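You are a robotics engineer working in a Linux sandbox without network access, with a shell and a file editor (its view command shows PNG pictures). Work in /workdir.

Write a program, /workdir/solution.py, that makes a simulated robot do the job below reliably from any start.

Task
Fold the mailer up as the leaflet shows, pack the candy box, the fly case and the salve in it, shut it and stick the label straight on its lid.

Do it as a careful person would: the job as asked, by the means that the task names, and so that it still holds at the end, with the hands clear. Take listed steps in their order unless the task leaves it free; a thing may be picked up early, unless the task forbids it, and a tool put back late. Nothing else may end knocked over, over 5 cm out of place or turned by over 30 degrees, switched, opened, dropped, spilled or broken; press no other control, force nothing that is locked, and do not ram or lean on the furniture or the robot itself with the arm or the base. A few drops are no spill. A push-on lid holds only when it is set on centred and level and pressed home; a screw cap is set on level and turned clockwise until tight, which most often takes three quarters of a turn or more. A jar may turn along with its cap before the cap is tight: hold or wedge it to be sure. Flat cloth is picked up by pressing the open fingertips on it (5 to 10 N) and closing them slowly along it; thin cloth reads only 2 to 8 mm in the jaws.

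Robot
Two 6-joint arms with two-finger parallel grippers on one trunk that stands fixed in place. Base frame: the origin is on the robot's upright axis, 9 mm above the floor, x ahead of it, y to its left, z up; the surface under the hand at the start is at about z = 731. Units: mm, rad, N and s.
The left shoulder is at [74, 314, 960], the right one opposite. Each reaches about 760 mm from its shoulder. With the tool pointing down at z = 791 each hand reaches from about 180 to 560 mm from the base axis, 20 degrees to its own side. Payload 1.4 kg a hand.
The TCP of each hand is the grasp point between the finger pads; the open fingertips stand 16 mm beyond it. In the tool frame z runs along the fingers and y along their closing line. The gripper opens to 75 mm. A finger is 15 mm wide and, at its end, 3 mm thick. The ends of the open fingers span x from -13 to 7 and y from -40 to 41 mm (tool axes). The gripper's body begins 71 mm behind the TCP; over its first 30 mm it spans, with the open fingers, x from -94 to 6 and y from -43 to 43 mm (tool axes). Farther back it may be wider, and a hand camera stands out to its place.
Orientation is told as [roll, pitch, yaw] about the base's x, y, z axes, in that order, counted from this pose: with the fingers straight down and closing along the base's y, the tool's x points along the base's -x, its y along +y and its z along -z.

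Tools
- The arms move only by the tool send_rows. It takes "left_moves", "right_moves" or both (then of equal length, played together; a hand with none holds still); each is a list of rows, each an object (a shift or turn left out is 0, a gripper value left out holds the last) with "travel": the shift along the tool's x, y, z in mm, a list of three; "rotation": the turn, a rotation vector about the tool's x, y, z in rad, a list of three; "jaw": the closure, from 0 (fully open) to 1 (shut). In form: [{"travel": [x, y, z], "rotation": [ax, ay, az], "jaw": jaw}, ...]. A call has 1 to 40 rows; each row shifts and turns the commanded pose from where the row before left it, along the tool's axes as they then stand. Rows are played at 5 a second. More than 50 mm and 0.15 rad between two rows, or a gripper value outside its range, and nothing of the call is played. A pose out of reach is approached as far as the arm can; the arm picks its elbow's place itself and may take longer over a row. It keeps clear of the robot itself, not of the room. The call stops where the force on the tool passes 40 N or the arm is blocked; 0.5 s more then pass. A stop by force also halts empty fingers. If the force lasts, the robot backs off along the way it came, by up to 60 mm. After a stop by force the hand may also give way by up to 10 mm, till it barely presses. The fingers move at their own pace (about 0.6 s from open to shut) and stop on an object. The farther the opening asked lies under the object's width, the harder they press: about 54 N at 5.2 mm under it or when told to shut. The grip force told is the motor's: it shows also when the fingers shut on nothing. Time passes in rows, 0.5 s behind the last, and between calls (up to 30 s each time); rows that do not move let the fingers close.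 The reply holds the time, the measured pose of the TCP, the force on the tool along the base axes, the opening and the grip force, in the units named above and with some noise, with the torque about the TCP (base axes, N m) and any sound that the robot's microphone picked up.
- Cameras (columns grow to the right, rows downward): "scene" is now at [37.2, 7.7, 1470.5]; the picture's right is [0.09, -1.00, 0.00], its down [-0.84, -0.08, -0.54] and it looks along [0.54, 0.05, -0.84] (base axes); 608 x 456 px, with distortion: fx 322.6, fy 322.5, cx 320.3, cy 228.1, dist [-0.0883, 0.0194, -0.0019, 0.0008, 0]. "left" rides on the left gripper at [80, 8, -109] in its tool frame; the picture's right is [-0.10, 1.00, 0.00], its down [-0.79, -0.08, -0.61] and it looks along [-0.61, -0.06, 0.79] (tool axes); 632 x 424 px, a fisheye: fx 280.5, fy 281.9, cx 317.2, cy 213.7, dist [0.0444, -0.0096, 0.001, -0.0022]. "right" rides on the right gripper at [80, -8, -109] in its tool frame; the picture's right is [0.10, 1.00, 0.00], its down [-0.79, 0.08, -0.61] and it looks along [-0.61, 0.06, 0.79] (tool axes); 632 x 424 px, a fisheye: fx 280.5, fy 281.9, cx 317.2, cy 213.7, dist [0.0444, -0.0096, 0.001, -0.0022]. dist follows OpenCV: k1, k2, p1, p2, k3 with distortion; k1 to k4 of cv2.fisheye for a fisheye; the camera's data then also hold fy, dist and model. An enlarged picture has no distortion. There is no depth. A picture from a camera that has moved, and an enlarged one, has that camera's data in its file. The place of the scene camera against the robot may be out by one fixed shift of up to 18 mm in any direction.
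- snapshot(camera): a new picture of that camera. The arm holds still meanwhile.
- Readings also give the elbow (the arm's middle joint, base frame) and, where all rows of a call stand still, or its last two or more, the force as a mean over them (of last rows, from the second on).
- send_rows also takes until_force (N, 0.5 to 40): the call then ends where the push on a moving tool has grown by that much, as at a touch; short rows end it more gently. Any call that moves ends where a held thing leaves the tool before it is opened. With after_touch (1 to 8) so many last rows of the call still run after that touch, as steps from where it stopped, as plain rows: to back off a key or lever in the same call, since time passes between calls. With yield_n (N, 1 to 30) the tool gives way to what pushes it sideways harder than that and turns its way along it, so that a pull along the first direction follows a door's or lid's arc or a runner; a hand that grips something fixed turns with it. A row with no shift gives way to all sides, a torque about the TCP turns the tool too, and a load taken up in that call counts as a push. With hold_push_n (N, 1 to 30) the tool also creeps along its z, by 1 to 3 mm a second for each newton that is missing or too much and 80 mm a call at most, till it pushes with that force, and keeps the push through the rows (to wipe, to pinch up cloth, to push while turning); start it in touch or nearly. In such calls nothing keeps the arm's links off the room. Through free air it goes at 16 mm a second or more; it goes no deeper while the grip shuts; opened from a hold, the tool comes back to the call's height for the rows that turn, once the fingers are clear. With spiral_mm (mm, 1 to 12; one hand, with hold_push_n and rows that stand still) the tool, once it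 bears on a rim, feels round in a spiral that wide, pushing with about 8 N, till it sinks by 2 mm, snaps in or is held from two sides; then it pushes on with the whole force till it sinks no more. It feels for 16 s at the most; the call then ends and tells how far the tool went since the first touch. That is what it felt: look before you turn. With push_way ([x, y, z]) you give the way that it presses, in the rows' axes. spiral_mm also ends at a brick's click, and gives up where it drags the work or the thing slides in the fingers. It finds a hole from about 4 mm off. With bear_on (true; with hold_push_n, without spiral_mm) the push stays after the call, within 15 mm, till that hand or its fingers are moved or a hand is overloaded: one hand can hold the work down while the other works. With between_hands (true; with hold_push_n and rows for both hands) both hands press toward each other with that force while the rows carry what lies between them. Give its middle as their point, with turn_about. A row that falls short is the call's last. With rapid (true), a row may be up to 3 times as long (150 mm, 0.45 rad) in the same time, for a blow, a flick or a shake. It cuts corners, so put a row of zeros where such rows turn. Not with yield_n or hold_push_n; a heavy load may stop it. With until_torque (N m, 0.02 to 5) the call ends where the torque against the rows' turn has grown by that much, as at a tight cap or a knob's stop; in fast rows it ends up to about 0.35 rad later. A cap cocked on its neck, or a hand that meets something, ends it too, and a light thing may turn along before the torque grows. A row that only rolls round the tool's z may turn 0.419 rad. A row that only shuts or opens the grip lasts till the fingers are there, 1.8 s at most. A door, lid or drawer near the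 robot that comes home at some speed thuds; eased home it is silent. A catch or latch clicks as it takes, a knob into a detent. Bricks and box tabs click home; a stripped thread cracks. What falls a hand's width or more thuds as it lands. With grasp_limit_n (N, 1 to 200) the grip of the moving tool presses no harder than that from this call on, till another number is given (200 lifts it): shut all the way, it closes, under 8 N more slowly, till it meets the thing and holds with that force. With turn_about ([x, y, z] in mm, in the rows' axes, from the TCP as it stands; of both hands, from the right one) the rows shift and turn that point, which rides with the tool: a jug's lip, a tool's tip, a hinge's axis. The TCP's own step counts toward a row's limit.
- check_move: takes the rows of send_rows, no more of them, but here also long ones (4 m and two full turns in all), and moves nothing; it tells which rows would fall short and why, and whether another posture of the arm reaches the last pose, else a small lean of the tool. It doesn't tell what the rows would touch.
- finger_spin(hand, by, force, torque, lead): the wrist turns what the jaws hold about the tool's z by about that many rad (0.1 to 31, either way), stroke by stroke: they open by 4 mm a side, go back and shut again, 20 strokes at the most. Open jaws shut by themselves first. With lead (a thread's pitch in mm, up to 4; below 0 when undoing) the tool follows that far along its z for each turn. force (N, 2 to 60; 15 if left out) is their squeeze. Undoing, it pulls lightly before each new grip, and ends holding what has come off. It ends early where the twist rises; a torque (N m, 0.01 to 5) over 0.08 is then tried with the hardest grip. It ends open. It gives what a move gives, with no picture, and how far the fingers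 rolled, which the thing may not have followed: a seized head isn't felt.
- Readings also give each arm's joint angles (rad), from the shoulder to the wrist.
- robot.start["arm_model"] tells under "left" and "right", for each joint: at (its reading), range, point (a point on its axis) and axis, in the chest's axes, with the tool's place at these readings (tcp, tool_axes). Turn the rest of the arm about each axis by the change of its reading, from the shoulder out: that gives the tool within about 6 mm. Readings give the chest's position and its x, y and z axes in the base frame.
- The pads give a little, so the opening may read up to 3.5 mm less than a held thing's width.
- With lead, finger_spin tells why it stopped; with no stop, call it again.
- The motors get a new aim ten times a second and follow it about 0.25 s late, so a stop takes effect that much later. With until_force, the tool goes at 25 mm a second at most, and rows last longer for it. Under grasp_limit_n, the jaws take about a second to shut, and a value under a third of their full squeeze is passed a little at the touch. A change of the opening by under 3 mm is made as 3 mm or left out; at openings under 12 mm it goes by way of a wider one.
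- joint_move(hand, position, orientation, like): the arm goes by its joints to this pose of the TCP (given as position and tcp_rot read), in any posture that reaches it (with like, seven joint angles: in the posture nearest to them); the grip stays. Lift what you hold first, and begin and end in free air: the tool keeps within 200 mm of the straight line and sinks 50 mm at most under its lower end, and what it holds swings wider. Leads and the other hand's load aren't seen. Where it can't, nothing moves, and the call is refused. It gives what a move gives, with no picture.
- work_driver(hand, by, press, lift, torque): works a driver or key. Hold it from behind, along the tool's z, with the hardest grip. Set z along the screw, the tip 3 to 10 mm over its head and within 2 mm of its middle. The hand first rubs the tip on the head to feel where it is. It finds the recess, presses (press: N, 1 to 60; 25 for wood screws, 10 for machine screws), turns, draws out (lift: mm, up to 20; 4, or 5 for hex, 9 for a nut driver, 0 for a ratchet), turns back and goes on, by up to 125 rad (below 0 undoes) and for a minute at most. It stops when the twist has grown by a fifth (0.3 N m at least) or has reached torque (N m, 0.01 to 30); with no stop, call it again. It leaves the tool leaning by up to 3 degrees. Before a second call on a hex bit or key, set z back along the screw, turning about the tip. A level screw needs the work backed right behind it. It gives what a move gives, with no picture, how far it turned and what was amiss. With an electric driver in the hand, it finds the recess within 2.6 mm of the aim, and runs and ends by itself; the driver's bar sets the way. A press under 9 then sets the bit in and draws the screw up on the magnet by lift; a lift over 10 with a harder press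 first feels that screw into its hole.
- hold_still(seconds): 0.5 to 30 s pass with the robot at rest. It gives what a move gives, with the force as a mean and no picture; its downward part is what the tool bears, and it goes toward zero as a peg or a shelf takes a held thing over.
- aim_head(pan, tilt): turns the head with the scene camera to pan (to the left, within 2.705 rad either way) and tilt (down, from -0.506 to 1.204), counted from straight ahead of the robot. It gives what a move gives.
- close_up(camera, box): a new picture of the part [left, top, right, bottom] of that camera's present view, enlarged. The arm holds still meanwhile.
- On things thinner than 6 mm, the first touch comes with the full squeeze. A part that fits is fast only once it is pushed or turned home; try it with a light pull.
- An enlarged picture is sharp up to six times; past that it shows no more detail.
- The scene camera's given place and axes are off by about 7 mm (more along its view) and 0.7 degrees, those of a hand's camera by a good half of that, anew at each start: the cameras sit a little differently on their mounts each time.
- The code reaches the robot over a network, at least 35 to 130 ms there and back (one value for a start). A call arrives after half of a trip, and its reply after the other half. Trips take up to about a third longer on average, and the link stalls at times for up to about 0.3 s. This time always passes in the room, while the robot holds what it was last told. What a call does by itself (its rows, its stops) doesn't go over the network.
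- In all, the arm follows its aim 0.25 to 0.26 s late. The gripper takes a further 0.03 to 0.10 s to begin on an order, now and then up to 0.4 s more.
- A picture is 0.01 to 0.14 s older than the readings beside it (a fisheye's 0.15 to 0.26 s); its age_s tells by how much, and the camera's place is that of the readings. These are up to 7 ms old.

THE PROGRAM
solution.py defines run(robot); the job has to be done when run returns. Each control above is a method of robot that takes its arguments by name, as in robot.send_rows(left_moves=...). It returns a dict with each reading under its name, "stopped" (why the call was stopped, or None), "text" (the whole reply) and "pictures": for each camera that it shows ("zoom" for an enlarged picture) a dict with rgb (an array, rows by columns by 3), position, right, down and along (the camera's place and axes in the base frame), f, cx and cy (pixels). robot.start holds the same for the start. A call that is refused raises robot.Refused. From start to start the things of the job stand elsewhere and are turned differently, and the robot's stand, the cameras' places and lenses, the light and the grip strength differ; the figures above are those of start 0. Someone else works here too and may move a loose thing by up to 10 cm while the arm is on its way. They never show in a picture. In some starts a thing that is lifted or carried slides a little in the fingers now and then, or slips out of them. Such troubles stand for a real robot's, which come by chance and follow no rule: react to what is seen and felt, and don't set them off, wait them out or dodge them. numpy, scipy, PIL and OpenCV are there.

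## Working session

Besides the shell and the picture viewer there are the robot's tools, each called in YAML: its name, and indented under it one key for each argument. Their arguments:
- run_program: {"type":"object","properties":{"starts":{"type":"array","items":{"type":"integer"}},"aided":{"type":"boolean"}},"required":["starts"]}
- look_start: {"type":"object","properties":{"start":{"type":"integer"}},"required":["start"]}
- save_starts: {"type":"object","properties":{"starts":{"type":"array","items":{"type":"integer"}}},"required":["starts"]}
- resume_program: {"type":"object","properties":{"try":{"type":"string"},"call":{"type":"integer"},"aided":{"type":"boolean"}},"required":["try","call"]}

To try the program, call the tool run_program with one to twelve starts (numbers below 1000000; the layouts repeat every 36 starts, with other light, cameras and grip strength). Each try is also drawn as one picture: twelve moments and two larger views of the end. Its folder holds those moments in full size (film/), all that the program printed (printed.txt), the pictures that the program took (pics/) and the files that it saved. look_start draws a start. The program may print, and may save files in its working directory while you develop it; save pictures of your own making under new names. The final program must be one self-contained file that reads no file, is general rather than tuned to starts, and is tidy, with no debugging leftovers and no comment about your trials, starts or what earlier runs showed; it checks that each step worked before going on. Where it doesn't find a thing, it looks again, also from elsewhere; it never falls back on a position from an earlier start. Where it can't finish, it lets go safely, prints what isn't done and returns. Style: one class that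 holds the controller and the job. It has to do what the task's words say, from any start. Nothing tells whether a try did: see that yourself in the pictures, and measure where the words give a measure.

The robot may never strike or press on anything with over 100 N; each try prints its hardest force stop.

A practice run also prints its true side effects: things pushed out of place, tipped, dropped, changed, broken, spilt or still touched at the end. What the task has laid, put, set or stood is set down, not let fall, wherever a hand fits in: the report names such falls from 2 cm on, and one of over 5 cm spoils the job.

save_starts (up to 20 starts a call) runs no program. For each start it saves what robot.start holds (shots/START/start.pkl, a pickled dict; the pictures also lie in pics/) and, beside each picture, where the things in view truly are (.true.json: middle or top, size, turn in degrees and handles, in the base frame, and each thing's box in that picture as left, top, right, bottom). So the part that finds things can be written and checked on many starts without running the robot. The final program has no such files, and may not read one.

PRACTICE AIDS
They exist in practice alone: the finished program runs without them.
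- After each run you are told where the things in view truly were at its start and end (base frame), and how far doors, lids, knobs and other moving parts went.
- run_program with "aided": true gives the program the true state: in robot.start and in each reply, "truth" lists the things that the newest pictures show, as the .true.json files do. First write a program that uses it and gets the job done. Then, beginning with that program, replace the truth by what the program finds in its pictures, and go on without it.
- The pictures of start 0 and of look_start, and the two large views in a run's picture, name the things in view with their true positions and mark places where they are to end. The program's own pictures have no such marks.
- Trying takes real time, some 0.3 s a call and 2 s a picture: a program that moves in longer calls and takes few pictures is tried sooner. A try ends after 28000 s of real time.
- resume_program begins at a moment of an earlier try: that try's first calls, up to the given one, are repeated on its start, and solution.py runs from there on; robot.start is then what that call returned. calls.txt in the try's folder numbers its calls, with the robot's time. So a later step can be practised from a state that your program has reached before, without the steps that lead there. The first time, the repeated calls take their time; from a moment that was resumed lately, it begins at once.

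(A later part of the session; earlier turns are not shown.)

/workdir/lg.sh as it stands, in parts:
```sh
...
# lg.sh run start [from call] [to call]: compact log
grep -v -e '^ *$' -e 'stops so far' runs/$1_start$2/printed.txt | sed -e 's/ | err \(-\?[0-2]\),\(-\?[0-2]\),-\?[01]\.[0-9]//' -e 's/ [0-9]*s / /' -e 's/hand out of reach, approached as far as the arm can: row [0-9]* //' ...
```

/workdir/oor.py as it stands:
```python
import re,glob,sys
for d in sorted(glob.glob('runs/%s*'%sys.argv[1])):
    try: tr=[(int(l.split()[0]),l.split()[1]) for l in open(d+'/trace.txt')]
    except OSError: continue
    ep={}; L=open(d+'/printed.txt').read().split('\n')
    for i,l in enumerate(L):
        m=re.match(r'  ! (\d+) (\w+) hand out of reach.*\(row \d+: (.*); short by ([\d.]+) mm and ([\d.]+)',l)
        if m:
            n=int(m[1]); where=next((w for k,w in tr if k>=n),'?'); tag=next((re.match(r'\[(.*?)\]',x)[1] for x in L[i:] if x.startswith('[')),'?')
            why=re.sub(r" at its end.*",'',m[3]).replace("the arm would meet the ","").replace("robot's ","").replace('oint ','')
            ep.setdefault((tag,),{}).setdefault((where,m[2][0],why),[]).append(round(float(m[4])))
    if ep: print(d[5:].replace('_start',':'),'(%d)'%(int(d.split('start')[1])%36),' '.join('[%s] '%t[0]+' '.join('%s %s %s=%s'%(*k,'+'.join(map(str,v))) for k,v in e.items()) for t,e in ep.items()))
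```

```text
truly, parts that move: mailer left inner wall turns from 90 (shut) to 0 (open) degrees: -0 at the start, -0.9 to 126.6 on the way, 95.6 at the end; mailer back wall turns from 90 (shut) to 0 (open) degrees: -0 at the start, -0.1 to 151.1 on the way, 91.2 at the end; mailer left wall top turns from 90 (shut) to 0 (open) degrees: -0 at the start, -0 to 96 on the way, 83.6 at the end; mailer front wall turns from 90 (shut) to 0 (open) degrees: 0 at the start, 0 to 146.7 on the way, 89.3 at the end; mailer right outer wall turns from 90 (shut) to 0 (open) degrees: -0 at the start, -0 to 90.5 on the way, 89.5 at the end; mailer right back ear turns from 90 (shut) to 0 (open) degrees: 0 at the start, -39.2 to 146.6 on the way, 89.5 at the end; mailer right front ear turns from 90 (shut) to 0 (open) degrees: -0 at the start, -27.9 to 160.1 on the way, 89.4 at the end; mailer left outer wall turns from 90 (shut) to 0 (open) degrees: -0 at the start, -0.1 to 90.5 on the way, 89.6 at the end

start 1221: the program ran to its end; ended at 1358 s after 819 calls; force stops 0; side effects: none; picture: runs/106_start1221/film.png
truly, at the start (base frame, mm): mailer middle [339.0, 0.0, 736.0], turned -66.0 degrees; candy box middle [213.0, 401.0, 743.0], turned 134.0 degrees; mailer inside top [343.0, 2.0, 738.0], turned -66.0 degrees; fly case middle [383.0, 340.0, 743.0], turned 84.0 degrees; salve middle [301.0, 304.0, 743.0], turned 8.0 degrees; label middle [551.0, -189.0, 810.0], turned -112.0 degrees; mailer front wall middle [266.0, -32.0, 736.0], turned to 0.0 degrees (shut 90.0, open 0.0); mailer left front ear middle [221.0, 71.0, 736.0], turned to -0.0 degrees (shut 90.0, open 0.0); mailer left outer wall middle [289.0, 112.0, 736.0], turned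 to -0.0 degrees (shut 90.0, open 0.0); mailer right front ear middle [312.0, -134.0, 736.0], turned to -0.0 degrees (shut 90.0, open 0.0); mailer back wall middle [413.0, 33.0, 736.0], turned to -0.0 degrees (shut 90.0, open 0.0); mailer left wall top middle [276.0, 142.0, 736.0], turned to -0.0 degrees (shut 90.0, open 0.0); mailer right outer wall middle [389.0, -112.0, 736.0], turned to -0.0 degrees (shut 90.0, open 0.0); mailer left back ear middle [366.0, 135.0, 736.0], turned to 0.0 degrees (shut 90.0, open 0.0); mailer left inner wall middle [263.0, 171.0, 736.0], turned to -0.0 degrees (shut 90.0, open 0.0); mailer right wall top middle [402.0, -141.0, 736.0], turned to -0.0 degrees (shut 90.0, open 0.0)
truly, at the end (base frame, mm): mailer middle [412.0, 102.0, 736.0], turned -87.0 degrees; label middle [414.0, 80.0, 794.0], turned -88.0 degrees; mailer left wall top middle [407.0, 192.0, 795.0], turned to 83.9 degrees (shut 90.0, open 0.0); mailer leaflet middle [530.0, 465.0, 868.0], turned -76.0 degrees; mailer left front ear middle [378.0, 190.0, 764.0], turned to 89.4 degrees (shut 90.0, open 0.0); mailer left outer wall middle [407.0, 195.0, 766.0], turned to 89.5 degrees (shut 90.0, open 0.0); mailer left inner wall middle [408.0, 188.0, 767.0], turned to 95.4 degrees (shut 90.0, open 0.0); mailer left lid wing middle [409.0, 182.0, 771.0], turned to 95.1 degrees (shut 90.0, open 0.0); mailer front wall middle [360.0, 99.0, 765.0], turned to 89.3 degrees (shut 90.0, open 0.0); mailer tuck flap middle [363.0, 99.0, 764.0], turned to 88.1 degrees (shut 90.0, open 0.0); mailer lid middle [412.0, 102.0, 792.0], turned to 91.5 degrees (shut 90.0, open 0.0); mailer back wall middle [463.0, 104.0, 766.0], turned to 91.2 degrees (shut 90.0, open 0.0)
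truly, parts that move: mailer front wall turns from 90 (shut) to 0 (open) degrees: 0 at the start, 0 to 147 on the way, 89.3 at the end; mailer left front ear turns from 90 (shut) to 0 (open) degrees: -0 at the start, -27.9 to 152.6 on the way, 89.4 at the end; mailer left outer wall turns from 90 (shut) to 0 (open) degrees: -0 at the start, -0 to 90.5 on the way, 89.5 at the end; mailer right front ear turns from 90 (shut) to 0 (open) degrees: -0 at the start, -27.9 to 162.2 on the way, 89.4 at the end; mailer back wall turns from 90 (shut) to 0 (open) degrees: -0 at the start, -0.1 to 151.1 on the way, 91.2 at the end; mailer left wall top turns from 90 (shut) to 0 (open) degrees: -0 at the start, -0 to 92.9 on the way, 83.9 at the end; mailer right outer wall turns from 90 (shut) to 0 (open) degrees: -0 at the start, -0 to 90.5 on the way, 89.5 at the end; mailer left back ear turns from 90 (shut) to 0 (open) degrees: 0 at the start, -17.4 to 154.5 on the way, 89.5 at the end

start 1200: the program ran to its end; ended at 1438 s after 846 calls; force stops 0; side effects: none; picture: runs/106_start1200/film.png
truly, at the start (base frame, mm): mailer middle [359.0, -144.0, 747.0], turned 32.0 degrees; candy box middle [579.0, 344.0, 754.0], turned 101.0 degrees; mailer inside top [356.0, -140.0, 749.0], turned 32.0 degrees; fly case middle [452.0, 378.0, 754.0], turned 75.0 degrees; salve middle [391.0, 224.0, 754.0], turned 124.0 degrees; label middle [237.0, -380.0, 821.0], turned -90.0 degrees; mailer back wall middle [316.0, -75.0, 747.0], turned to -0.0 degrees (shut 90.0, open 0.0); mailer left back ear middle [221.0, -137.0, 747.0], turned to 0.0 degrees (shut 90.0, open 0.0); mailer left outer wall middle [255.0, -209.0, 747.0], turned to -0.0 degrees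 (shut 90.0, open 0.0); mailer lid middle [274.0, -9.0, 747.0], turned to -0.0 degrees (shut 90.0, open 0.0); mailer front wall middle [401.0, -211.0, 747.0], turned to 0.0 degrees (shut 90.0, open 0.0); mailer right back ear middle [412.0, -17.0, 747.0], turned to 0.0 degrees (shut 90.0, open 0.0); mailer left wall top middle [228.0, -226.0, 747.0], turned to -0.0 degrees (shut 90.0, open 0.0); mailer right outer wall middle [462.0, -78.0, 747.0], turned to -0.0 degrees (shut 90.0, open 0.0); mailer left lid wing middle [186.0, -63.0, 747.0], turned to 0.0 degrees (shut 90.0, open 0.0); mailer right lid wing middle [361.0, 47.0, 747.0], turned to 0.0 degrees (shut 90.0, open 0.0)
truly, at the end (base frame, mm): mailer middle [446.0, 41.0, 747.0], turned -89.0 degrees; label middle [449.0, 19.0, 805.0], turned -91.0 degrees; label feeder middle [282.0, -379.0, 783.0], turned -90.0 degrees; mailer left wall top middle [445.0, 131.0, 805.0], turned to 84.5 degrees (shut 90.0, open 0.0); mailer left front ear middle [415.0, 131.0, 775.0], turned to 89.4 degrees (shut 90.0, open 0.0); mailer left outer wall middle [445.0, 135.0, 776.0], turned to 89.5 degrees (shut 90.0, open 0.0); mailer left inner wall middle [445.0, 127.0, 778.0], turned to 94.8 degrees (shut 90.0, open 0.0); mailer left lid wing middle [446.0, 121.0, 782.0], turned to 96.5 degrees (shut 90.0, open 0.0); mailer right wall top middle [447.0, -49.0, 805.0], turned to 86.3 degrees (shut 90.0, open 0.0); mailer right front ear middle [418.0, -49.0, 775.0], turned to 89.4 degrees (shut 90.0, open 0.0); mailer front wall middle [394.0, 40.0, 776.0], turned to 89.3 degrees (shut 90.0, open 0.0); mailer tuck flap middle [397.0, 40.0, 775.0], turned to 88.0 degrees (shut 90.0, open 0.0)
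truly, parts that move: mailer back wall turns from 90 (shut) to 0 (open) degrees: -0 at the start, -0.1 to 150.3 on the way, 91.2 at the end; mailer left back ear turns from 90 (shut) to 0 (open) degrees: 0 at the start, -15.9 to 159.7 on the way, 89.5 at the end; mailer left outer wall turns from 90 (shut) to 0 (open) degrees: -0 at the start, -0 to 90.5 on the way, 89.5 at the end; mailer lid turns from 90 (shut) to 0 (open) degrees: -0 at the start, -4.2 to 91.5 on the way, 91.5 at the end; mailer front wall turns from 90 (shut) to 0 (open) degrees: 0 at the start, 0 to 147.4 on the way, 89.3 at the end; mailer right back ear turns from 90 (shut) to 0 (open) degrees: 0 at the start, -36 to 155.3 on the way, 89.5 at the end; mailer left wall top turns from 90 (shut) to 0 (open) degrees: -0 at the start, -0 to 95.1 on the way, 84.5 at the end; mailer right outer wall turns from 90 (shut) to 0 (open) degrees: -0 at the start, -0 to 90.5 on the way, 89.5 at the end

start 1206: the program ran to its end; ended at 1542 s after 905 calls; force stops 0; side effects: none; picture: runs/106_start1206/film.png
truly, at the start (base frame, mm): mailer middle [539.0, -32.0, 733.0], turned 137.0 degrees; candy box middle [462.0, 242.0, 740.0], turned 107.0 degrees; mailer inside top [536.0, -35.0, 734.0], turned 137.0 degrees; fly case middle [342.0, 308.0, 740.0], turned 84.0 degrees; salve middle [438.0, 392.0, 740.0], turned -99.0 degrees; label middle [260.0, -344.0, 806.0], turned -90.0 degrees; label feeder middle [305.0, -343.0, 769.0], turned -90.0 degrees; mailer right inner wall middle [403.0, 95.0, 733.0], turned to -0.0 degrees (shut 90.0, open 0.0); mailer right wall top middle [426.0, 74.0, 733.0], turned to -0.0 degrees (shut 90.0, open 0.0); mailer right front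 ear middle [511.0, 102.0, 733.0], turned to -0.0 degrees (shut 90.0, open 0.0); mailer right outer wall middle [450.0, 52.0, 733.0], turned to -0.0 degrees (shut 90.0, open 0.0); mailer tuck flap middle [378.0, -203.0, 733.0], turned to -0.0 degrees (shut 90.0, open 0.0); mailer left lid wing middle [505.0, -219.0, 733.0], turned to 0.0 degrees (shut 90.0, open 0.0); mailer right back ear middle [403.0, -13.0, 733.0], turned to 0.0 degrees (shut 90.0, open 0.0); mailer leaflet middle [707.0, 291.0, 864.0], turned -100.0 degrees; mailer lid middle [430.0, -148.0, 733.0], turned to -0.0 degrees (shut 90.0, open 0.0)
truly, at the end (base frame, mm): mailer middle [443.0, 43.0, 733.0], turned -90.0 degrees; label middle [445.0, 22.0, 790.0], turned -91.0 degrees; label feeder middle [305.0, -343.0, 769.0], turned -90.0 degrees; mailer left wall top middle [442.0, 133.0, 791.0], turned to 85.9 degrees (shut 90.0, open 0.0); mailer left front ear middle [413.0, 133.0, 760.0], turned to 89.4 degrees (shut 90.0, open 0.0); mailer left outer wall middle [442.0, 136.0, 762.0], turned to 89.5 degrees (shut 90.0, open 0.0); mailer left inner wall middle [442.0, 129.0, 763.0], turned to 93.4 degrees (shut 90.0, open 0.0); mailer left lid wing middle [444.0, 123.0, 767.0], turned to 95.8 degrees (shut 90.0, open 0.0); mailer front wall middle [391.0, 43.0, 761.0], turned to 89.3 degrees (shut 90.0, open 0.0)
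truly, parts that move: mailer right inner wall turns from 90 (shut) to 0 (open) degrees: -0 at the start, -0 to 133.2 on the way, 90.8 at the end; mailer right wall top turns from 90 (shut) to 0 (open) degrees: -0 at the start, -0 to 95.5 on the way, 88.4 at the end; mailer right front ear turns from 90 (shut) to 0 (open) degrees: -0 at the start, -65.5 to 161.6 on the way, 89.4 at the end; mailer right outer wall turns from 90 (shut) to 0 (open) degrees: -0 at the start, -0 to 90.5 on the way, 89.5 at the end; mailer tuck flap turns from 90 (shut) to 0 (open) degrees: -0 at the start, -0.2 to 115.4 on the way, 88.1 at the end; mailer left lid wing turns from 90 (shut) to 0 (open) degrees: 0 at the start, -0.7 to 162.9 on the way, 95.8 at the end; mailer right back ear turns from 90 (shut) to 0 (open) degrees: 0 at the start, -33.4 to 171.5 on the way, 89.5 at the end; mailer lid turns from 90 (shut) to 0 (open) degrees: -0 at the start, -3.7 to 91.5 on the way, 91.5 at the end

start 1190: the program ran to its end; ended at 1357 s after 837 calls; force stops 0; side effects: none; picture: runs/106_start1190/film.png
truly, at the start (base frame, mm): mailer middle [307.0, 38.0, 735.0], turned -93.0 degrees; candy box middle [430.0, 409.0, 742.0], turned -62.0 degrees; mailer inside top [311.0, 38.0, 737.0], turned -93.0 degrees; fly case middle [444.0, 262.0, 742.0], turned -171.0 degrees; salve middle [282.0, 352.0, 742.0], turned -90.0 degrees; label middle [338.0, -286.0, 809.0], turned -66.0 degrees; mailer left inner wall middle [316.0, 224.0, 735.0], turned to -0.0 degrees (shut 90.0, open 0.0); mailer left wall top middle [314.0, 193.0, 735.0], turned to -0.0 degrees (shut 90.0, open 0.0); mailer right front ear middle [223.0, -70.0, 735.0], turned to -0.0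 degrees (shut 90.0, open 0.0); mailer front wall middle [227.0, 42.0, 735.0], turned to 0.0 degrees (shut 90.0, open 0.0); mailer right outer wall middle [302.0, -84.0, 735.0], turned to -0.0 degrees (shut 90.0, open 0.0); mailer left outer wall middle [313.0, 161.0, 735.0], turned to -0.0 degrees (shut 90.0, open 0.0); mailer right wall top middle [301.0, -116.0, 735.0], turned to -0.0 degrees (shut 90.0, open 0.0); mailer left front ear middle [233.0, 154.0, 735.0], turned to -0.0 degrees (shut 90.0, open 0.0); mailer right back ear middle [381.0, -78.0, 735.0], turned to 0.0 degrees (shut 90.0, open 0.0); mailer back wall middle [388.0, 35.0, 735.0], turned to -0.0 degrees (shut 90.0, open 0.0)
truly, at the end (base frame, mm): mailer middle [422.0, 90.0, 735.0], turned -90.0 degrees; label middle [421.0, 65.0, 792.0], turned -88.0 degrees; label feeder middle [380.0, -267.0, 771.0], turned -66.0 degrees; mailer left wall top middle [422.0, 180.0, 794.0], turned to 82.6 degrees (shut 90.0, open 0.0); mailer left front ear middle [393.0, 180.0, 763.0], turned to 89.4 degrees (shut 90.0, open 0.0); mailer left outer wall middle [422.0, 184.0, 764.0], turned to 89.6 degrees (shut 90.0, open 0.0); mailer left inner wall middle [422.0, 177.0, 766.0], turned to 96.6 degrees (shut 90.0, open 0.0); mailer left lid wing middle [423.0, 170.0, 770.0], turned to 95.8 degrees (shut 90.0, open 0.0); mailer leaflet middle [593.0, 483.0, 866.0], turned -82.0 degrees; mailer front wall middle [370.0, 90.0, 764.0], turned to 89.3 degrees (shut 90.0, open 0.0); mailer tuck flap middle [373.0, 90.0, 763.0], turned to 88.1 degrees (shut 90.0, open 0.0); mailer lid middle [422.0, 90.0, 791.0], turned to 91.5 degrees (shut 90.0, open 0.0); mailer back wall middle [473.0, 90.0, 764.0], turned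 to 91.2 degrees (shut 90.0, open 0.0)
truly, parts that move: mailer left inner wall turns from 90 (shut) to 0 (open) degrees: -0 at the start, -0 to 131.9 on the way, 96.6 at the end; mailer left wall top turns from 90 (shut) to 0 (open) degrees: -0 at the start, -0 to 94.2 on the way, 82.6 at the end; mailer right front ear turns from 90 (shut) to 0 (open) degrees: -0 at the start, -27.9 to 163 on the way, 89.4 at the end; mailer front wall turns from 90 (shut) to 0 (open) degrees: 0 at the start, 0 to 147 on the way, 89.3 at the end; mailer right outer wall turns from 90 (shut) to 0 (open) degrees: -0 at the start, -0 to 90.5 on the way, 89.5 at the end; mailer left outer wall turns from 90 (shut) to 0 (open) degrees: -0 at the start, -0 to 90.5 on the way, 89.6 at the end; mailer right wall top turns from 90 (shut) to 0 (open) degrees: -0 at the start, -0 to 94.8 on the way, 87.6 at the end; mailer left front ear turns from 90 (shut) to 0 (open) degrees: -0 at the start, -27.9 to 154.2 on the way, 89.4 at the end

start 1211: the program ran to its end; ended at 1395 s after 804 calls; force stops 0; side effects: none; picture: runs/106_start1211/film.png
truly, at the start (base frame, mm): mailer middle [459.0, -22.0, 749.0], turned -72.0 degrees; candy box middle [525.0, 254.0, 756.0], turned 19.0 degrees; mailer inside top [463.0, -21.0, 750.0], turned -72.0 degrees; fly case middle [348.0, 304.0, 756.0], turned 93.0 degrees; salve middle [494.0, 386.0, 756.0], turned 110.0 degrees; label middle [599.0, -354.0, 823.0], turned -39.0 degrees; mailer left inner wall middle [401.0, 155.0, 749.0], turned to -0.0 degrees (shut 90.0, open 0.0); mailer left wall top middle [411.0, 125.0, 749.0], turned to -0.0 degrees (shut 90.0, open 0.0); mailer front wall middle [383.0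, -47.0, 749.0], turned to 0.0 degrees (shut 90.0, open 0.0); mailer right front ear middle [419.0, -154.0, 749.0], turned to -0.0 degrees (shut 90.0, open 0.0); mailer left outer wall middle [421.0, 94.0, 749.0], turned to -0.0 degrees (shut 90.0, open 0.0); mailer left front ear middle [349.0, 60.0, 749.0], turned to -0.0 degrees (shut 90.0, open 0.0); mailer left back ear middle [499.0, 109.0, 749.0], turned to 0.0 degrees (shut 90.0, open 0.0); mailer right outer wall middle [497.0, -139.0, 749.0], turned to -0.0 degrees (shut 90.0, open 0.0); mailer right wall top middle [507.0, -169.0, 749.0], turned to -0.0 degrees (shut 90.0, open 0.0); mailer right inner wall middle [517.0, -199.0, 749.0], turned to -0.0 degrees (shut 90.0, open 0.0)
truly, at the end (base frame, mm): mailer middle [440.0, 44.0, 749.0], turned -77.0 degrees; label middle [439.0, 20.0, 806.0], turned -78.0 degrees; mailer left wall top middle [420.0, 132.0, 807.0], turned to 90.3 degrees (shut 90.0, open 0.0); mailer left front ear middle [392.0, 125.0, 777.0], turned to 89.4 degrees (shut 90.0, open 0.0); mailer left outer wall middle [420.0, 135.0, 778.0], turned to 89.5 degrees (shut 90.0, open 0.0); mailer left inner wall middle [421.0, 128.0, 779.0], turned to 89.0 degrees (shut 90.0, open 0.0); mailer left lid wing middle [424.0, 122.0, 784.0], turned to 95.5 degrees (shut 90.0, open 0.0); label feeder middle [627.0, -319.0, 785.0], turned -39.0 degrees; mailer leaflet middle [665.0, 448.0, 880.0], turned -76.0 degrees; mailer lid middle [441.0, 44.0, 805.0], turned to 91.5 degrees (shut 90.0, open 0.0); mailer right front ear middle [431.0, -51.0, 777.0], turned to 89.6 degrees (shut 90.0, open 0.0); mailer front wall middle [390.0, 32.0, 778.0], turned to 89.3 degrees (shut 90.0, open 0.0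); mailer right wall top middle [460.0, -44.0, 807.0], turned to 88.7 degrees (shut 90.0, open 0.0); mailer tuck flap middle [392.0, 33.0, 777.0], turned to 88.0 degrees (shut 90.0, open 0.0)
truly, parts that move: mailer left inner wall turns from 90 (shut) to 0 (open) degrees: -0 at the start, -4.5 to 110.5 on the way, 89 at the end; mailer left wall top turns from 90 (shut) to 0 (open) degrees: -0 at the start, -0 to 108.1 on the way, 90.3 at the end; mailer front wall turns from 90 (shut) to 0 (open) degrees: 0 at the start, 0 to 144.8 on the way, 89.3 at the end; mailer right front ear turns from 90 (shut) to 0 (open) degrees: -0 at the start, -23.6 to 163.8 on the way, 89.6 at the end; mailer left outer wall turns from 90 (shut) to 0 (open) degrees: -0 at the start, -0 to 90.6 on the way, 89.5 at the end; mailer left front ear turns from 90 (shut) to 0 (open) degrees: -0 at the start, -23.6 to 164.2 on the way, 89.4 at the end; mailer left back ear turns from 90 (shut) to 0 (open) degrees: 0 at the start, -27.9 to 164.1 on the way, 89.5 at the end; mailer right outer wall turns from 90 (shut) to 0 (open) degrees: -0 at the start, -0 to 90.5 on the way, 89.5 at the end
```

```bash
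cd /workdir; sed 's/ *$//; s/hand out of reach, approached as far as the arm can: row [0-9]* //; s/the arm would meet the robot.s //; s/ (1 is at the shoulder)//' runs/106_start922/printed.txt | cut -c1-190 | grep -v "^  ! " | head -40; python3 oor.py 106 | cut -c1-1500
```

```text
[39 look] 32s | err 0,0,0.0 at 404,67,-156
  # left cal 10 [-0.4 -0.6 -0.  -0.1] 0.50 0.3
[71 look] 61s | err 0,0,0.0 at 404,67,-156
  # right cal 10 [-0.4 -0.4  1.3 -0.3] 0.59 0.1
  # recentre [  2.6   8.3 -23.1] [  7.    8.5 -17.4]
  # stroke left 0 11 (50, 25, 12)
  # stroke right 0 18 (50, 25, 12)
[95 slide] 82s | err 0,-0,0.1 at 403,58,-156
  # stroke left 0 11 (50, 25, 12)
  # stroke right 0 18 (50, 25, 12)
[109 slide] 98s | err -0,0,-0.1 at 402,52,-156
  # stroke left 0 3 (50, 25, 12)
  # stroke right 0 13 (10, 10, 0)
[121 slide] 114s | err 0,-1,0.6 at 380,50,-124
  # stroke left 0 3 (50, 25, 12)
  # stroke right 0 6 (10, 22, 8)
[133 slide] 130s | err 1,-0,1.0 at 346,65,-97
  # stroke left 0 4 (50, 25, 12)
  # stroke right 0 6 (10, 22, 8)
[146 slide] 148s | err 1,1,0.7 at 310,60,-74
  # stroke left 0 8 (50, 25, 12)
  # stroke right 0 3 (90, 15, 20)
  STOP 151 ['slide:1488', 'rub:949', 'move:776', 'play:1999'] stopped in row 2 (right hand): the force on the tool passed its limit at 48 N (the readings are from after the stop); th
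[161 slide] 177s | err 1,-0,0.7 at 309,65,-77
  # stroke left 0 6 (50, 25, 12)
  # stroke right 0 3 (90, 15, 20)
  STOP 171 ['slide:1488', 'rub:949', 'move:776', 'play:1999'] stopped in row 2 (right hand): the force on the tool passed its limit at 70 N (the readings are from after the stop); th
  STOP 177 ['attempt:1168', 'let_go:862', 'move:776', 'play:1999'] stopped in row 4 (right hand): the arm was blocked (arm near the robot's body); the commanded pose is now the measured o
[183 slide] 202s | err 0,0,0.8 at 307,71,-80
  # stroke left 0 6 (50, 25, 12)
  # stroke right 0 3 (90, 15, 20)
[195 slide] 218s | err 0,0,0.8 at 307,71,-80
  # stroke left 0 6 (50, 25, 12)
  # stroke right 0 3 (90, 15, 20)
[207 slide] 234s | err 0,0,0.8 at 307,71,-80
  # stroke left 0 4 (50, 25, 12)
  # stroke right 0 3 (90, 15, 20)
[219 slide] 249s | err 0,0,0.8 at 307,71,-80
  # stroke left 0 4 (50, 25, 12)
  # stroke right 0 3 (90, 15, 20)
106:1208 (20) [112 slide] rub:9 l body=10+14+24 [654 drag_s] rub:5 l body=31
106:1214 (26) [712 fold_wing_r] clamp:4 l body=24
106:1215 (27) [218 crease_wall_-] crease_wall:17 l j4=7
106:1216 (28) [205 crease_wall_-] crease_wall:17 l j4=11 [651 pack_s] take:14 l body=11+18 let_go:4 l body=46 withdraw:4 r j4=11
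106:1221 (33) [681 fold_wing_r] clamp:4 l body=20
106:922 (22) [95 slide] rub:9 r body=14+24+12+35 [109 slide] rub:9 r body=13+39+39 [161 slide] let_go:4 r body=33+39+7 [183 slide] rub:5 r body=18 rub:6 r body=21+7+6 let_go:4 r body=27+37+12 [195 slide] let_go:4 r body=29+26 [207 slide] let_go:4 r body=30+20 [219 slide] let_go:4 r body=29+17 [231 slide] let_go:4 r body=31+19
```

```bash
cd /workdir && sed 's/ *$//' runs/106_start737/printed.txt | tail -n 22 | cut -c1-170; grep "fold_tuck" runs/106_start737/trace.txt | grep "tuck=\|tilt" | cut -c1-150; sed -n 1,94p c4.py | grep -n "def "; grep -n "def slide" c*.py
```

```text
[630 mid] 1051s | err 1,-1,0.2 at 441,43,4
[640 pack_s] 1067s | err 1,-1,-0.5 at 438,43,6
  # hand sees fly case True [4.8 2.3] -1
[657 mid] 1084s | err 1,-1,-0.5 at 438,43,6
[666 pack_f] 1100s | err 1,-1,-0.5 at 438,43,6
[691 fold_wing_l] 1142s Lw=98~100 | err 2,-1,-0.3 at 438,47,6
[716 fold_wing_r] 1186s Rw~99 | err 1,-0,-0.3 at 438,45,6
[730 fold_tuck] 1218s lid~35 tuck=46~43 Lw=98~81 | err 1,-1,0.5 at 465,51,7
[748 fold_tuck] 1266s tuck=50~46 Lw=98~82 | err 1,-1,-0.4 at 483,54,7
[762 fold_tuck] 1304s lid~29 Lw=98~81 | err 2,-1,0.4 at 499,59,7
[778 fold_tuck] 1344s Lw=98~81 | err 1,-1,-0.1 at 513,64,8
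[793 fold_tuck] 1383s tuck=53~50 Lw=98~82 | err 1,-1,-0.4 at 521,70,9
[818 shut_lid] 1435s lid~93 tuck~81 Lw=98~66 | err 1,-0,0.5 at 523,73,5
  # above -0.12753026
  # label by 1 0 0
  # hand sees label (array([-1.6, -4.8,  4.7]), 0.3)
  # held (array([-1.5, -0.5]), 0.0)
[891 stick_label_1_0] 1500s Lw=98~66 | err 1,-1,0.1 at 522,72,4
  # label [  2.2 -20.1  60. ] -0.6
[919 smooth_label] 1544s Lw=98~66 | err 1,-1,-0.0 at 522,72,4
The mailer is folded, packed, shut and labelled.

724 fold_tuck:23 R 18,55,142 e 11,1,5 F 2,2,13 w2.4 | lid=38 tuck=105 x=433 z=762 tilt=28
725 fold_tuck:26 R -54,55,118 e -1,1,-12 F 2,1,4 w2.4 | lid=57 tuck=40 x=456 y=52 z=741 yaw=8 tilt=2
726 fold_tuck:27 R -29,53,157 e -1,-1,-5 F -1,-1,-0 w1.9 | lid=33 tuck=46 x=452 y=54 z=739 tilt=0
736 fold_tuck:12 R -53,54,153 e 2,-0,2 F -0,-0,-0 w2.2 | lid=35 tuck=44 x=454
741 fold_tuck:23 R 3,53,147 e -3,-0,10 F -2,4,12 w2.2 | lid=13 tuck=106 x=461 y=56 yaw=9
743 fold_tuck:26 R -53,54,116 e -0,0,-15 F 2,0,0 w2.4 | B=91 lid=56 tuck=40 x=479 y=58 z=739 tilt=0
744 fold_tuck:27 R -29,53,158 e -0,-1,-4 F -0,-1,-2 w2.2 | lid=28 tuck=50 x=470 yaw=7
755 fold_tuck:23 R -2,52,144 e -8,-1,6 F -2,2,8 w2.2 | lid=14 tuck=106 x=476 yaw=9
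757 fold_tuck:26 R -56,54,114 e -3,0,-16 F 2,-0,3 w2.4 | B=90 lid=58 tuck=38 x=494 y=65 z=738 tilt=0
758 fold_tuck:27 R -32,53,157 e -4,-1,-5 F -1,-0,-2 w2.2 | lid=30 tuck=49 x=486 y=62 yaw=7
771 fold_tuck:23 R -6,54,141 e -13,0,4 F -5,4,8 w2.2 | lid=14 tuck=106 x=491 y=64 yaw=9
773 fold_tuck:26 R -59,53,121 e -6,-1,-10 F -0,2,6 w2.2 | lid=52 tuck=47 x=504 y=67 z=738 tilt=0
774 fold_tuck:27 R -32,52,158 e -4,-1,-4 F 0,-1,-2 w1.9 | lid=29 tuck=50 x=500
786 fold_tuck:23 R -7,52,143 e -13,-2,6 F -4,2,9 w2.2 | lid=14 tuck=106 x=503
788 fold_tuck:26 R -56,54,129 e -4,0,-2 F -0,2,5 w2.2 | lid=44 tuck=58 y=71 z=738 tilt=0
789 fold_tuck:27 R -32,51,160 e -3,-2,-2 F 0,0,-3 w2.2 | lid=27 tuck=53 x=509 y=73
4:    def drawbacks(self, places, needs):
14:    def best_place(self, needs):
19:    def slide(self, goal):
21:        def merit(hand, track, tilt):
26:        def feasible(hand, track, tilt):
45:    def slide_to(self, goal, slack):
55:    def turning_spot(self):
64:    def place_blank(self):
85:    def shift(self, goal):
94:    def place_box(self, needs):
c4.py:19:    def slide(self, goal):
c4.py:45:    def slide_to(self, goal, slack):
```

```bash
cd /workdir && sed -n 4,94p c4.py; awk '$1>=84 && $1<=195' runs/106_start922/trace.txt | cut -c1-150 | awk 'NR<=8 || ($1>=146 && $1<=183)'; ls runs/106_start922/film | tr '\n' ' '
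```

```text
    def drawbacks(self, places, needs):
        """How badly each of these frames of the mailer suits work with these needs."""
        room, least, angle = needs
        balls = np.array([np.c_[put(T, room[:, :3]), room[:, 3]] for T in places])
        centres = np.array([T[:3, 3] for T in places])
        stretch = np.max([np.linalg.norm((centres - self.arm[h]["point"][0])[:, :2], axis=1) for h in HANDS], 0)
        return shortfall([25 - self.clearance(balls, mailer=False), 105 - put(inv(self.table), centres)[:, 0],
                          *0.3 * (least - centres[:, :2]).T, 0.2 * (stretch - 500),
                          [abs(heading(T) - angle) for T in places]])

    def best_place(self, needs):
        places = [frame([x, y, self.box[2, 3]], turn(UP, needs[2] + a))
                  for x in range(380, 485, 8) for y in range(-200, 241, 8) for a in (-12, -6, 0, 6)]
        return places[np.argmin(self.drawbacks(places, needs))]

    def slide(self, goal):
        """One stroke of two fingertips that takes the flat blank toward a frame."""
        def merit(hand, track, tilt):
            room = min(15, *(self.room(hand, self.pose(hand, p, tilt)) for p in track[::2]))
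            overhang = max(25 - self.inset(put(self.work, track * [1, SIDE[hand], 1])).min(), 0)
            return track[:, 1].min() + 5 * room - 10 * overhang - 10 * SLIDE_TILTS.index(tilt)

        def feasible(hand, track, tilt):
            """To push, the soft arm is aimed below the track and ahead on it."""
            aims = np.vstack([track[0], track[1:] + 35 * unit(np.diff(track, axis=0) + 1e-6)]) - 12 * UP
            return self.reaches(hand, [self.pose(hand, p, tilt) for p in (track[0] + 110 * UP, *aims)])
        start = put(self.box, MIDDLE)
        shift, angle = put(goal, MIDDLE) - start, np.clip(heading(inv(self.box) @ goal), -45, 45)
        places = [frame(t * shift) @ about(start, UP, t * angle) @ self.box for t in (0, 0.1, 0.4, 0.7, 1)]
        self.work = frame(start + shift / 2 + 1.5 * UP)
        tracks, tilts = {}, {}
        for h in HANDS:
            ways = np.stack([put(inv(self.work) @ T, SPOTS) for T in places], 1) * [1, SIDE[h], 1]
            rated = [(merit(h, way, tilt), way, tilt) for way in ways if way[:, 1].mean() > 60 for tilt in SLIDE_TILTS]
            rated.sort(key=lambda choice: -choice[0])
            good = [choice[1:] for choice in rated if choice[0] > rated[0][0] - 80]
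            tracks[h], tilts[h] = next((choice for choice in good if feasible(h, *choice)), good[0])
            self.note('stroke', h, [c[1] is tracks[h] and c[2] == tilts[h] for c in rated].index(True), len(good), tilts[h])
        self.rub(tracks, tilts)
        self.box = places[-1]

    def slide_to(self, goal, slack):
        """Stroke after stroke, till the blank is there or has twice failed to move."""
        idle = 0
        for _ in range(7):
            before = self.box
            if idle == 2 or apart(before, goal) < slack:
                return
            self.attempt({}, self.slide, goal)
            idle += apart(before, self.box) < 4

    def turning_spot(self):
        """The nearest place for the blank's middle at which it can turn right round."""
        start = put(self.box, MIDDLE)
        spots = start + np.mgrid[-120:121:10, -120:121:10, :1].reshape(3, -1).T
        gaps = self.clearance(np.c_[spots, np.full(len(spots), 230)][:, None], robot=False)
        lacks = [15 - gaps, 150 - put(inv(self.table), spots)[:, 0], 60 - self.inset(spots), 350 - spots[:, 0],
                 0.1 * np.linalg.norm(spots - start, axis=1)]
        return spots[shortfall(lacks).argmin()]

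    def place_blank(self):
        """Turn the blank where there is room for that, and slide it to where both hands can work on it."""
        goal = self.best_place(FOR_BLANK)
        route = [goal]
        if abs(heading(inv(self.box) @ goal)) > 40:
            spot = self.turning_spot()
            route = [frame(spot, T[:3, :3]) @ inv(frame(MIDDLE)) for T in (self.box, goal)] + route
        middles = [T @ frame(MIDDLE) for T in [self.box] + route]
        swept = np.vstack([put(between(A, B, t), RIM[::4] - MIDDLE)
                           for A, B in zip(middles, middles[1:]) for t in steps(0, 1, 0.05)])
        for name in GOODS:
            for _ in range(3):
                thing = self.find(name)
                if np.abs(put(inv(thing), swept)[:, :2] / (np.array(PATCHES[name][0]) / 2 + 15)).max(1).min() > 1:
                    break
                self.attempt({}, self.drag, name, thing, swept)
        for stop in route:
            self.slide_to(stop, 18 if stop is goal else 35)
        if self.drawbacks([self.box], FOR_BLANK)[0] > self.drawbacks([goal], FOR_BLANK)[0] + 30:
            raise RuntimeError("the blank does not slide to its place")

    def shift(self, goal):
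        """Take the mailer by its finished left side and slide it to a frame."""
        grip, tilt = (-22, 90, 42), (0, 0, 38)
        self.come("left", [(-45, 120, 130), (-30, 90, 75), grip], tilt, jaw=36)
        self.go("left", grip, tilt, jaw=0, rest=4, grasp_limit_n=18)
        self.box = self.work = goal
        self.go("left", grip, tilt, speed=60)
        self.go("left", grip, tilt, jaw=30, rest=2, grasp_limit_n=200)

    def place_box(self, needs):
84 rub:6 L 68,176,4 e -3,1,6 F -1,0,10 w0.0  R -64,123,6 e -1,1,7 F -0,2,18 w0.0 | 
85 rub:9 L 70,176,5 e 1,6,6 F 2,6,8 w0.0  R -63,123,6 e 2,-4,8 F 0,-2,12 w0.0 | 
86 rub:9 L 67,153,5 e 4,-2,7 F 3,4,6 w0.0  R -65,126,6 e 6,-17,8 F 2,-4,8 w0.0 | y=73
87 rub:9 L 61,135,5 e 4,-4,6 F 2,2,4 w0.0  R -67,138,7 e 10,-20,8 F 2,-6,7 w0.0 | x=409 y=62
89 rub:9 L 60,127,5 e 9,3,7 F 4,5,6 w0.0  R -66,137,7 e 17,-35,9 F 2,-5,10 w0.0 | 
90 rub:9 L 57,127,4 e 6,2,6 F 1,5,8 w0.0  R -66,138,7 e 17,-35,8 F 2,-5,9 w0.0 | 
91 rub:12 L 54,126,60 e 3,1,2 F 1,0,-2 w0.0  R -85,170,60 e -2,-3,1 F 2,-0,-2 w0.0 | y=58
92 withdraw:4 L -120,363,256 e 1,-3,-0 F -2,-1,-3 w0.0  R -120,431,253 e 1,-3,-3 F -2,-1,-2 w0.0 | 
149 rub:5 L 58,151,11 e -2,1,-2 F 0,0,2 w0.0  R -87,147,12 e -4,4,-1 F -1,1,4 w0.0 | 
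150 rub:6 L 55,151,3 e -6,2,5 F -3,2,11 w0.0  R -88,150,4 e -6,7,5 F -9,3,28 w0.0 | 
152 let_go:4 L 52,149,5 e -5,-4,1 F -3,2,6 w24.6  R -77,151,9 e 7,-1,3 F -0,2,5 w24.9 | 
153 let_go:5 L 56,149,18 e -1,-4,-1 F 2,-1,-2 w75.0  R -81,151,21 e 3,-2,1 F 1,0,-3 w75.0 | y=66 yaw=-78
156 let_go:4 L 46,169,103 e -1,-1,-1 F 0,1,1 w75.0  R -84,153,34 e -0,0,0 F 1,-0,-3 w75.0 | 
157 let_go:5 L 46,168,117 e -1,-1,-1 F 0,0,-2 w75.0  R -84,151,48 e 0,-2,-1 F 1,-0,-2 w75.0 | 
158 withdraw:4 L -93,383,255 e 3,-1,-2 F -3,-2,-3 w75.0  R -92,416,255 e 3,-0,-1 F -3,-2,-2 w75.0 | 
167 rub:5 L 67,146,14 e -0,-1,1 F 0,1,2 w0.0  R -93,141,28 e -1,4,16 F 0,2,4 w0.0 | 
170 rub:6 L 61,148,4 e -6,0,5 F -4,2,13 w0.0  R -94,143,23 e -2,6,25 F -1,1,0 w0.0 | 
172 let_go:4 L 64,149,5 e -0,0,-0 F -2,0,1 w24.9  R -78,145,8 e 5,-0,2 F -0,0,5 w24.9 | 
173 let_go:5 L 60,146,19 e -4,-3,-2 F -0,0,-1 w74.7  R -81,143,22 e 2,-2,1 F 1,-1,-2 w75.0 | x=311 y=71 yaw=-81
176 let_go:4 L 53,171,97 e -2,1,-1 F -2,-0,2 w74.7  R -86,148,40 e 0,-0,-0 F 0,-1,-2 w75.0 | 
178 let_go:4 L 55,169,104 e 0,0,0 F -0,0,0 w74.7  R -86,149,45 e -0,0,0 F -1,0,-0 w75.0 | 
179 let_go:5 L 55,169,119 e 1,-0,-1 F -1,0,-1 w74.7  R -86,149,60 e 0,0,0 F 0,-0,-3 w75.0 | 
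180 withdraw:4 L -95,380,257 e -0,-2,1 F 0,-1,-1 w74.7  R -95,418,256 e -0,-1,-0 F -3,-2,-3 w75.0 | 
00_0s.png 01_18s.png 02_37s.png 03_61s.png 04_65s.png 05_75s.png 06_97s.png 07_115s.png 08_143s.png 09_185s.png 10_218s.png 11_272s.png 
```

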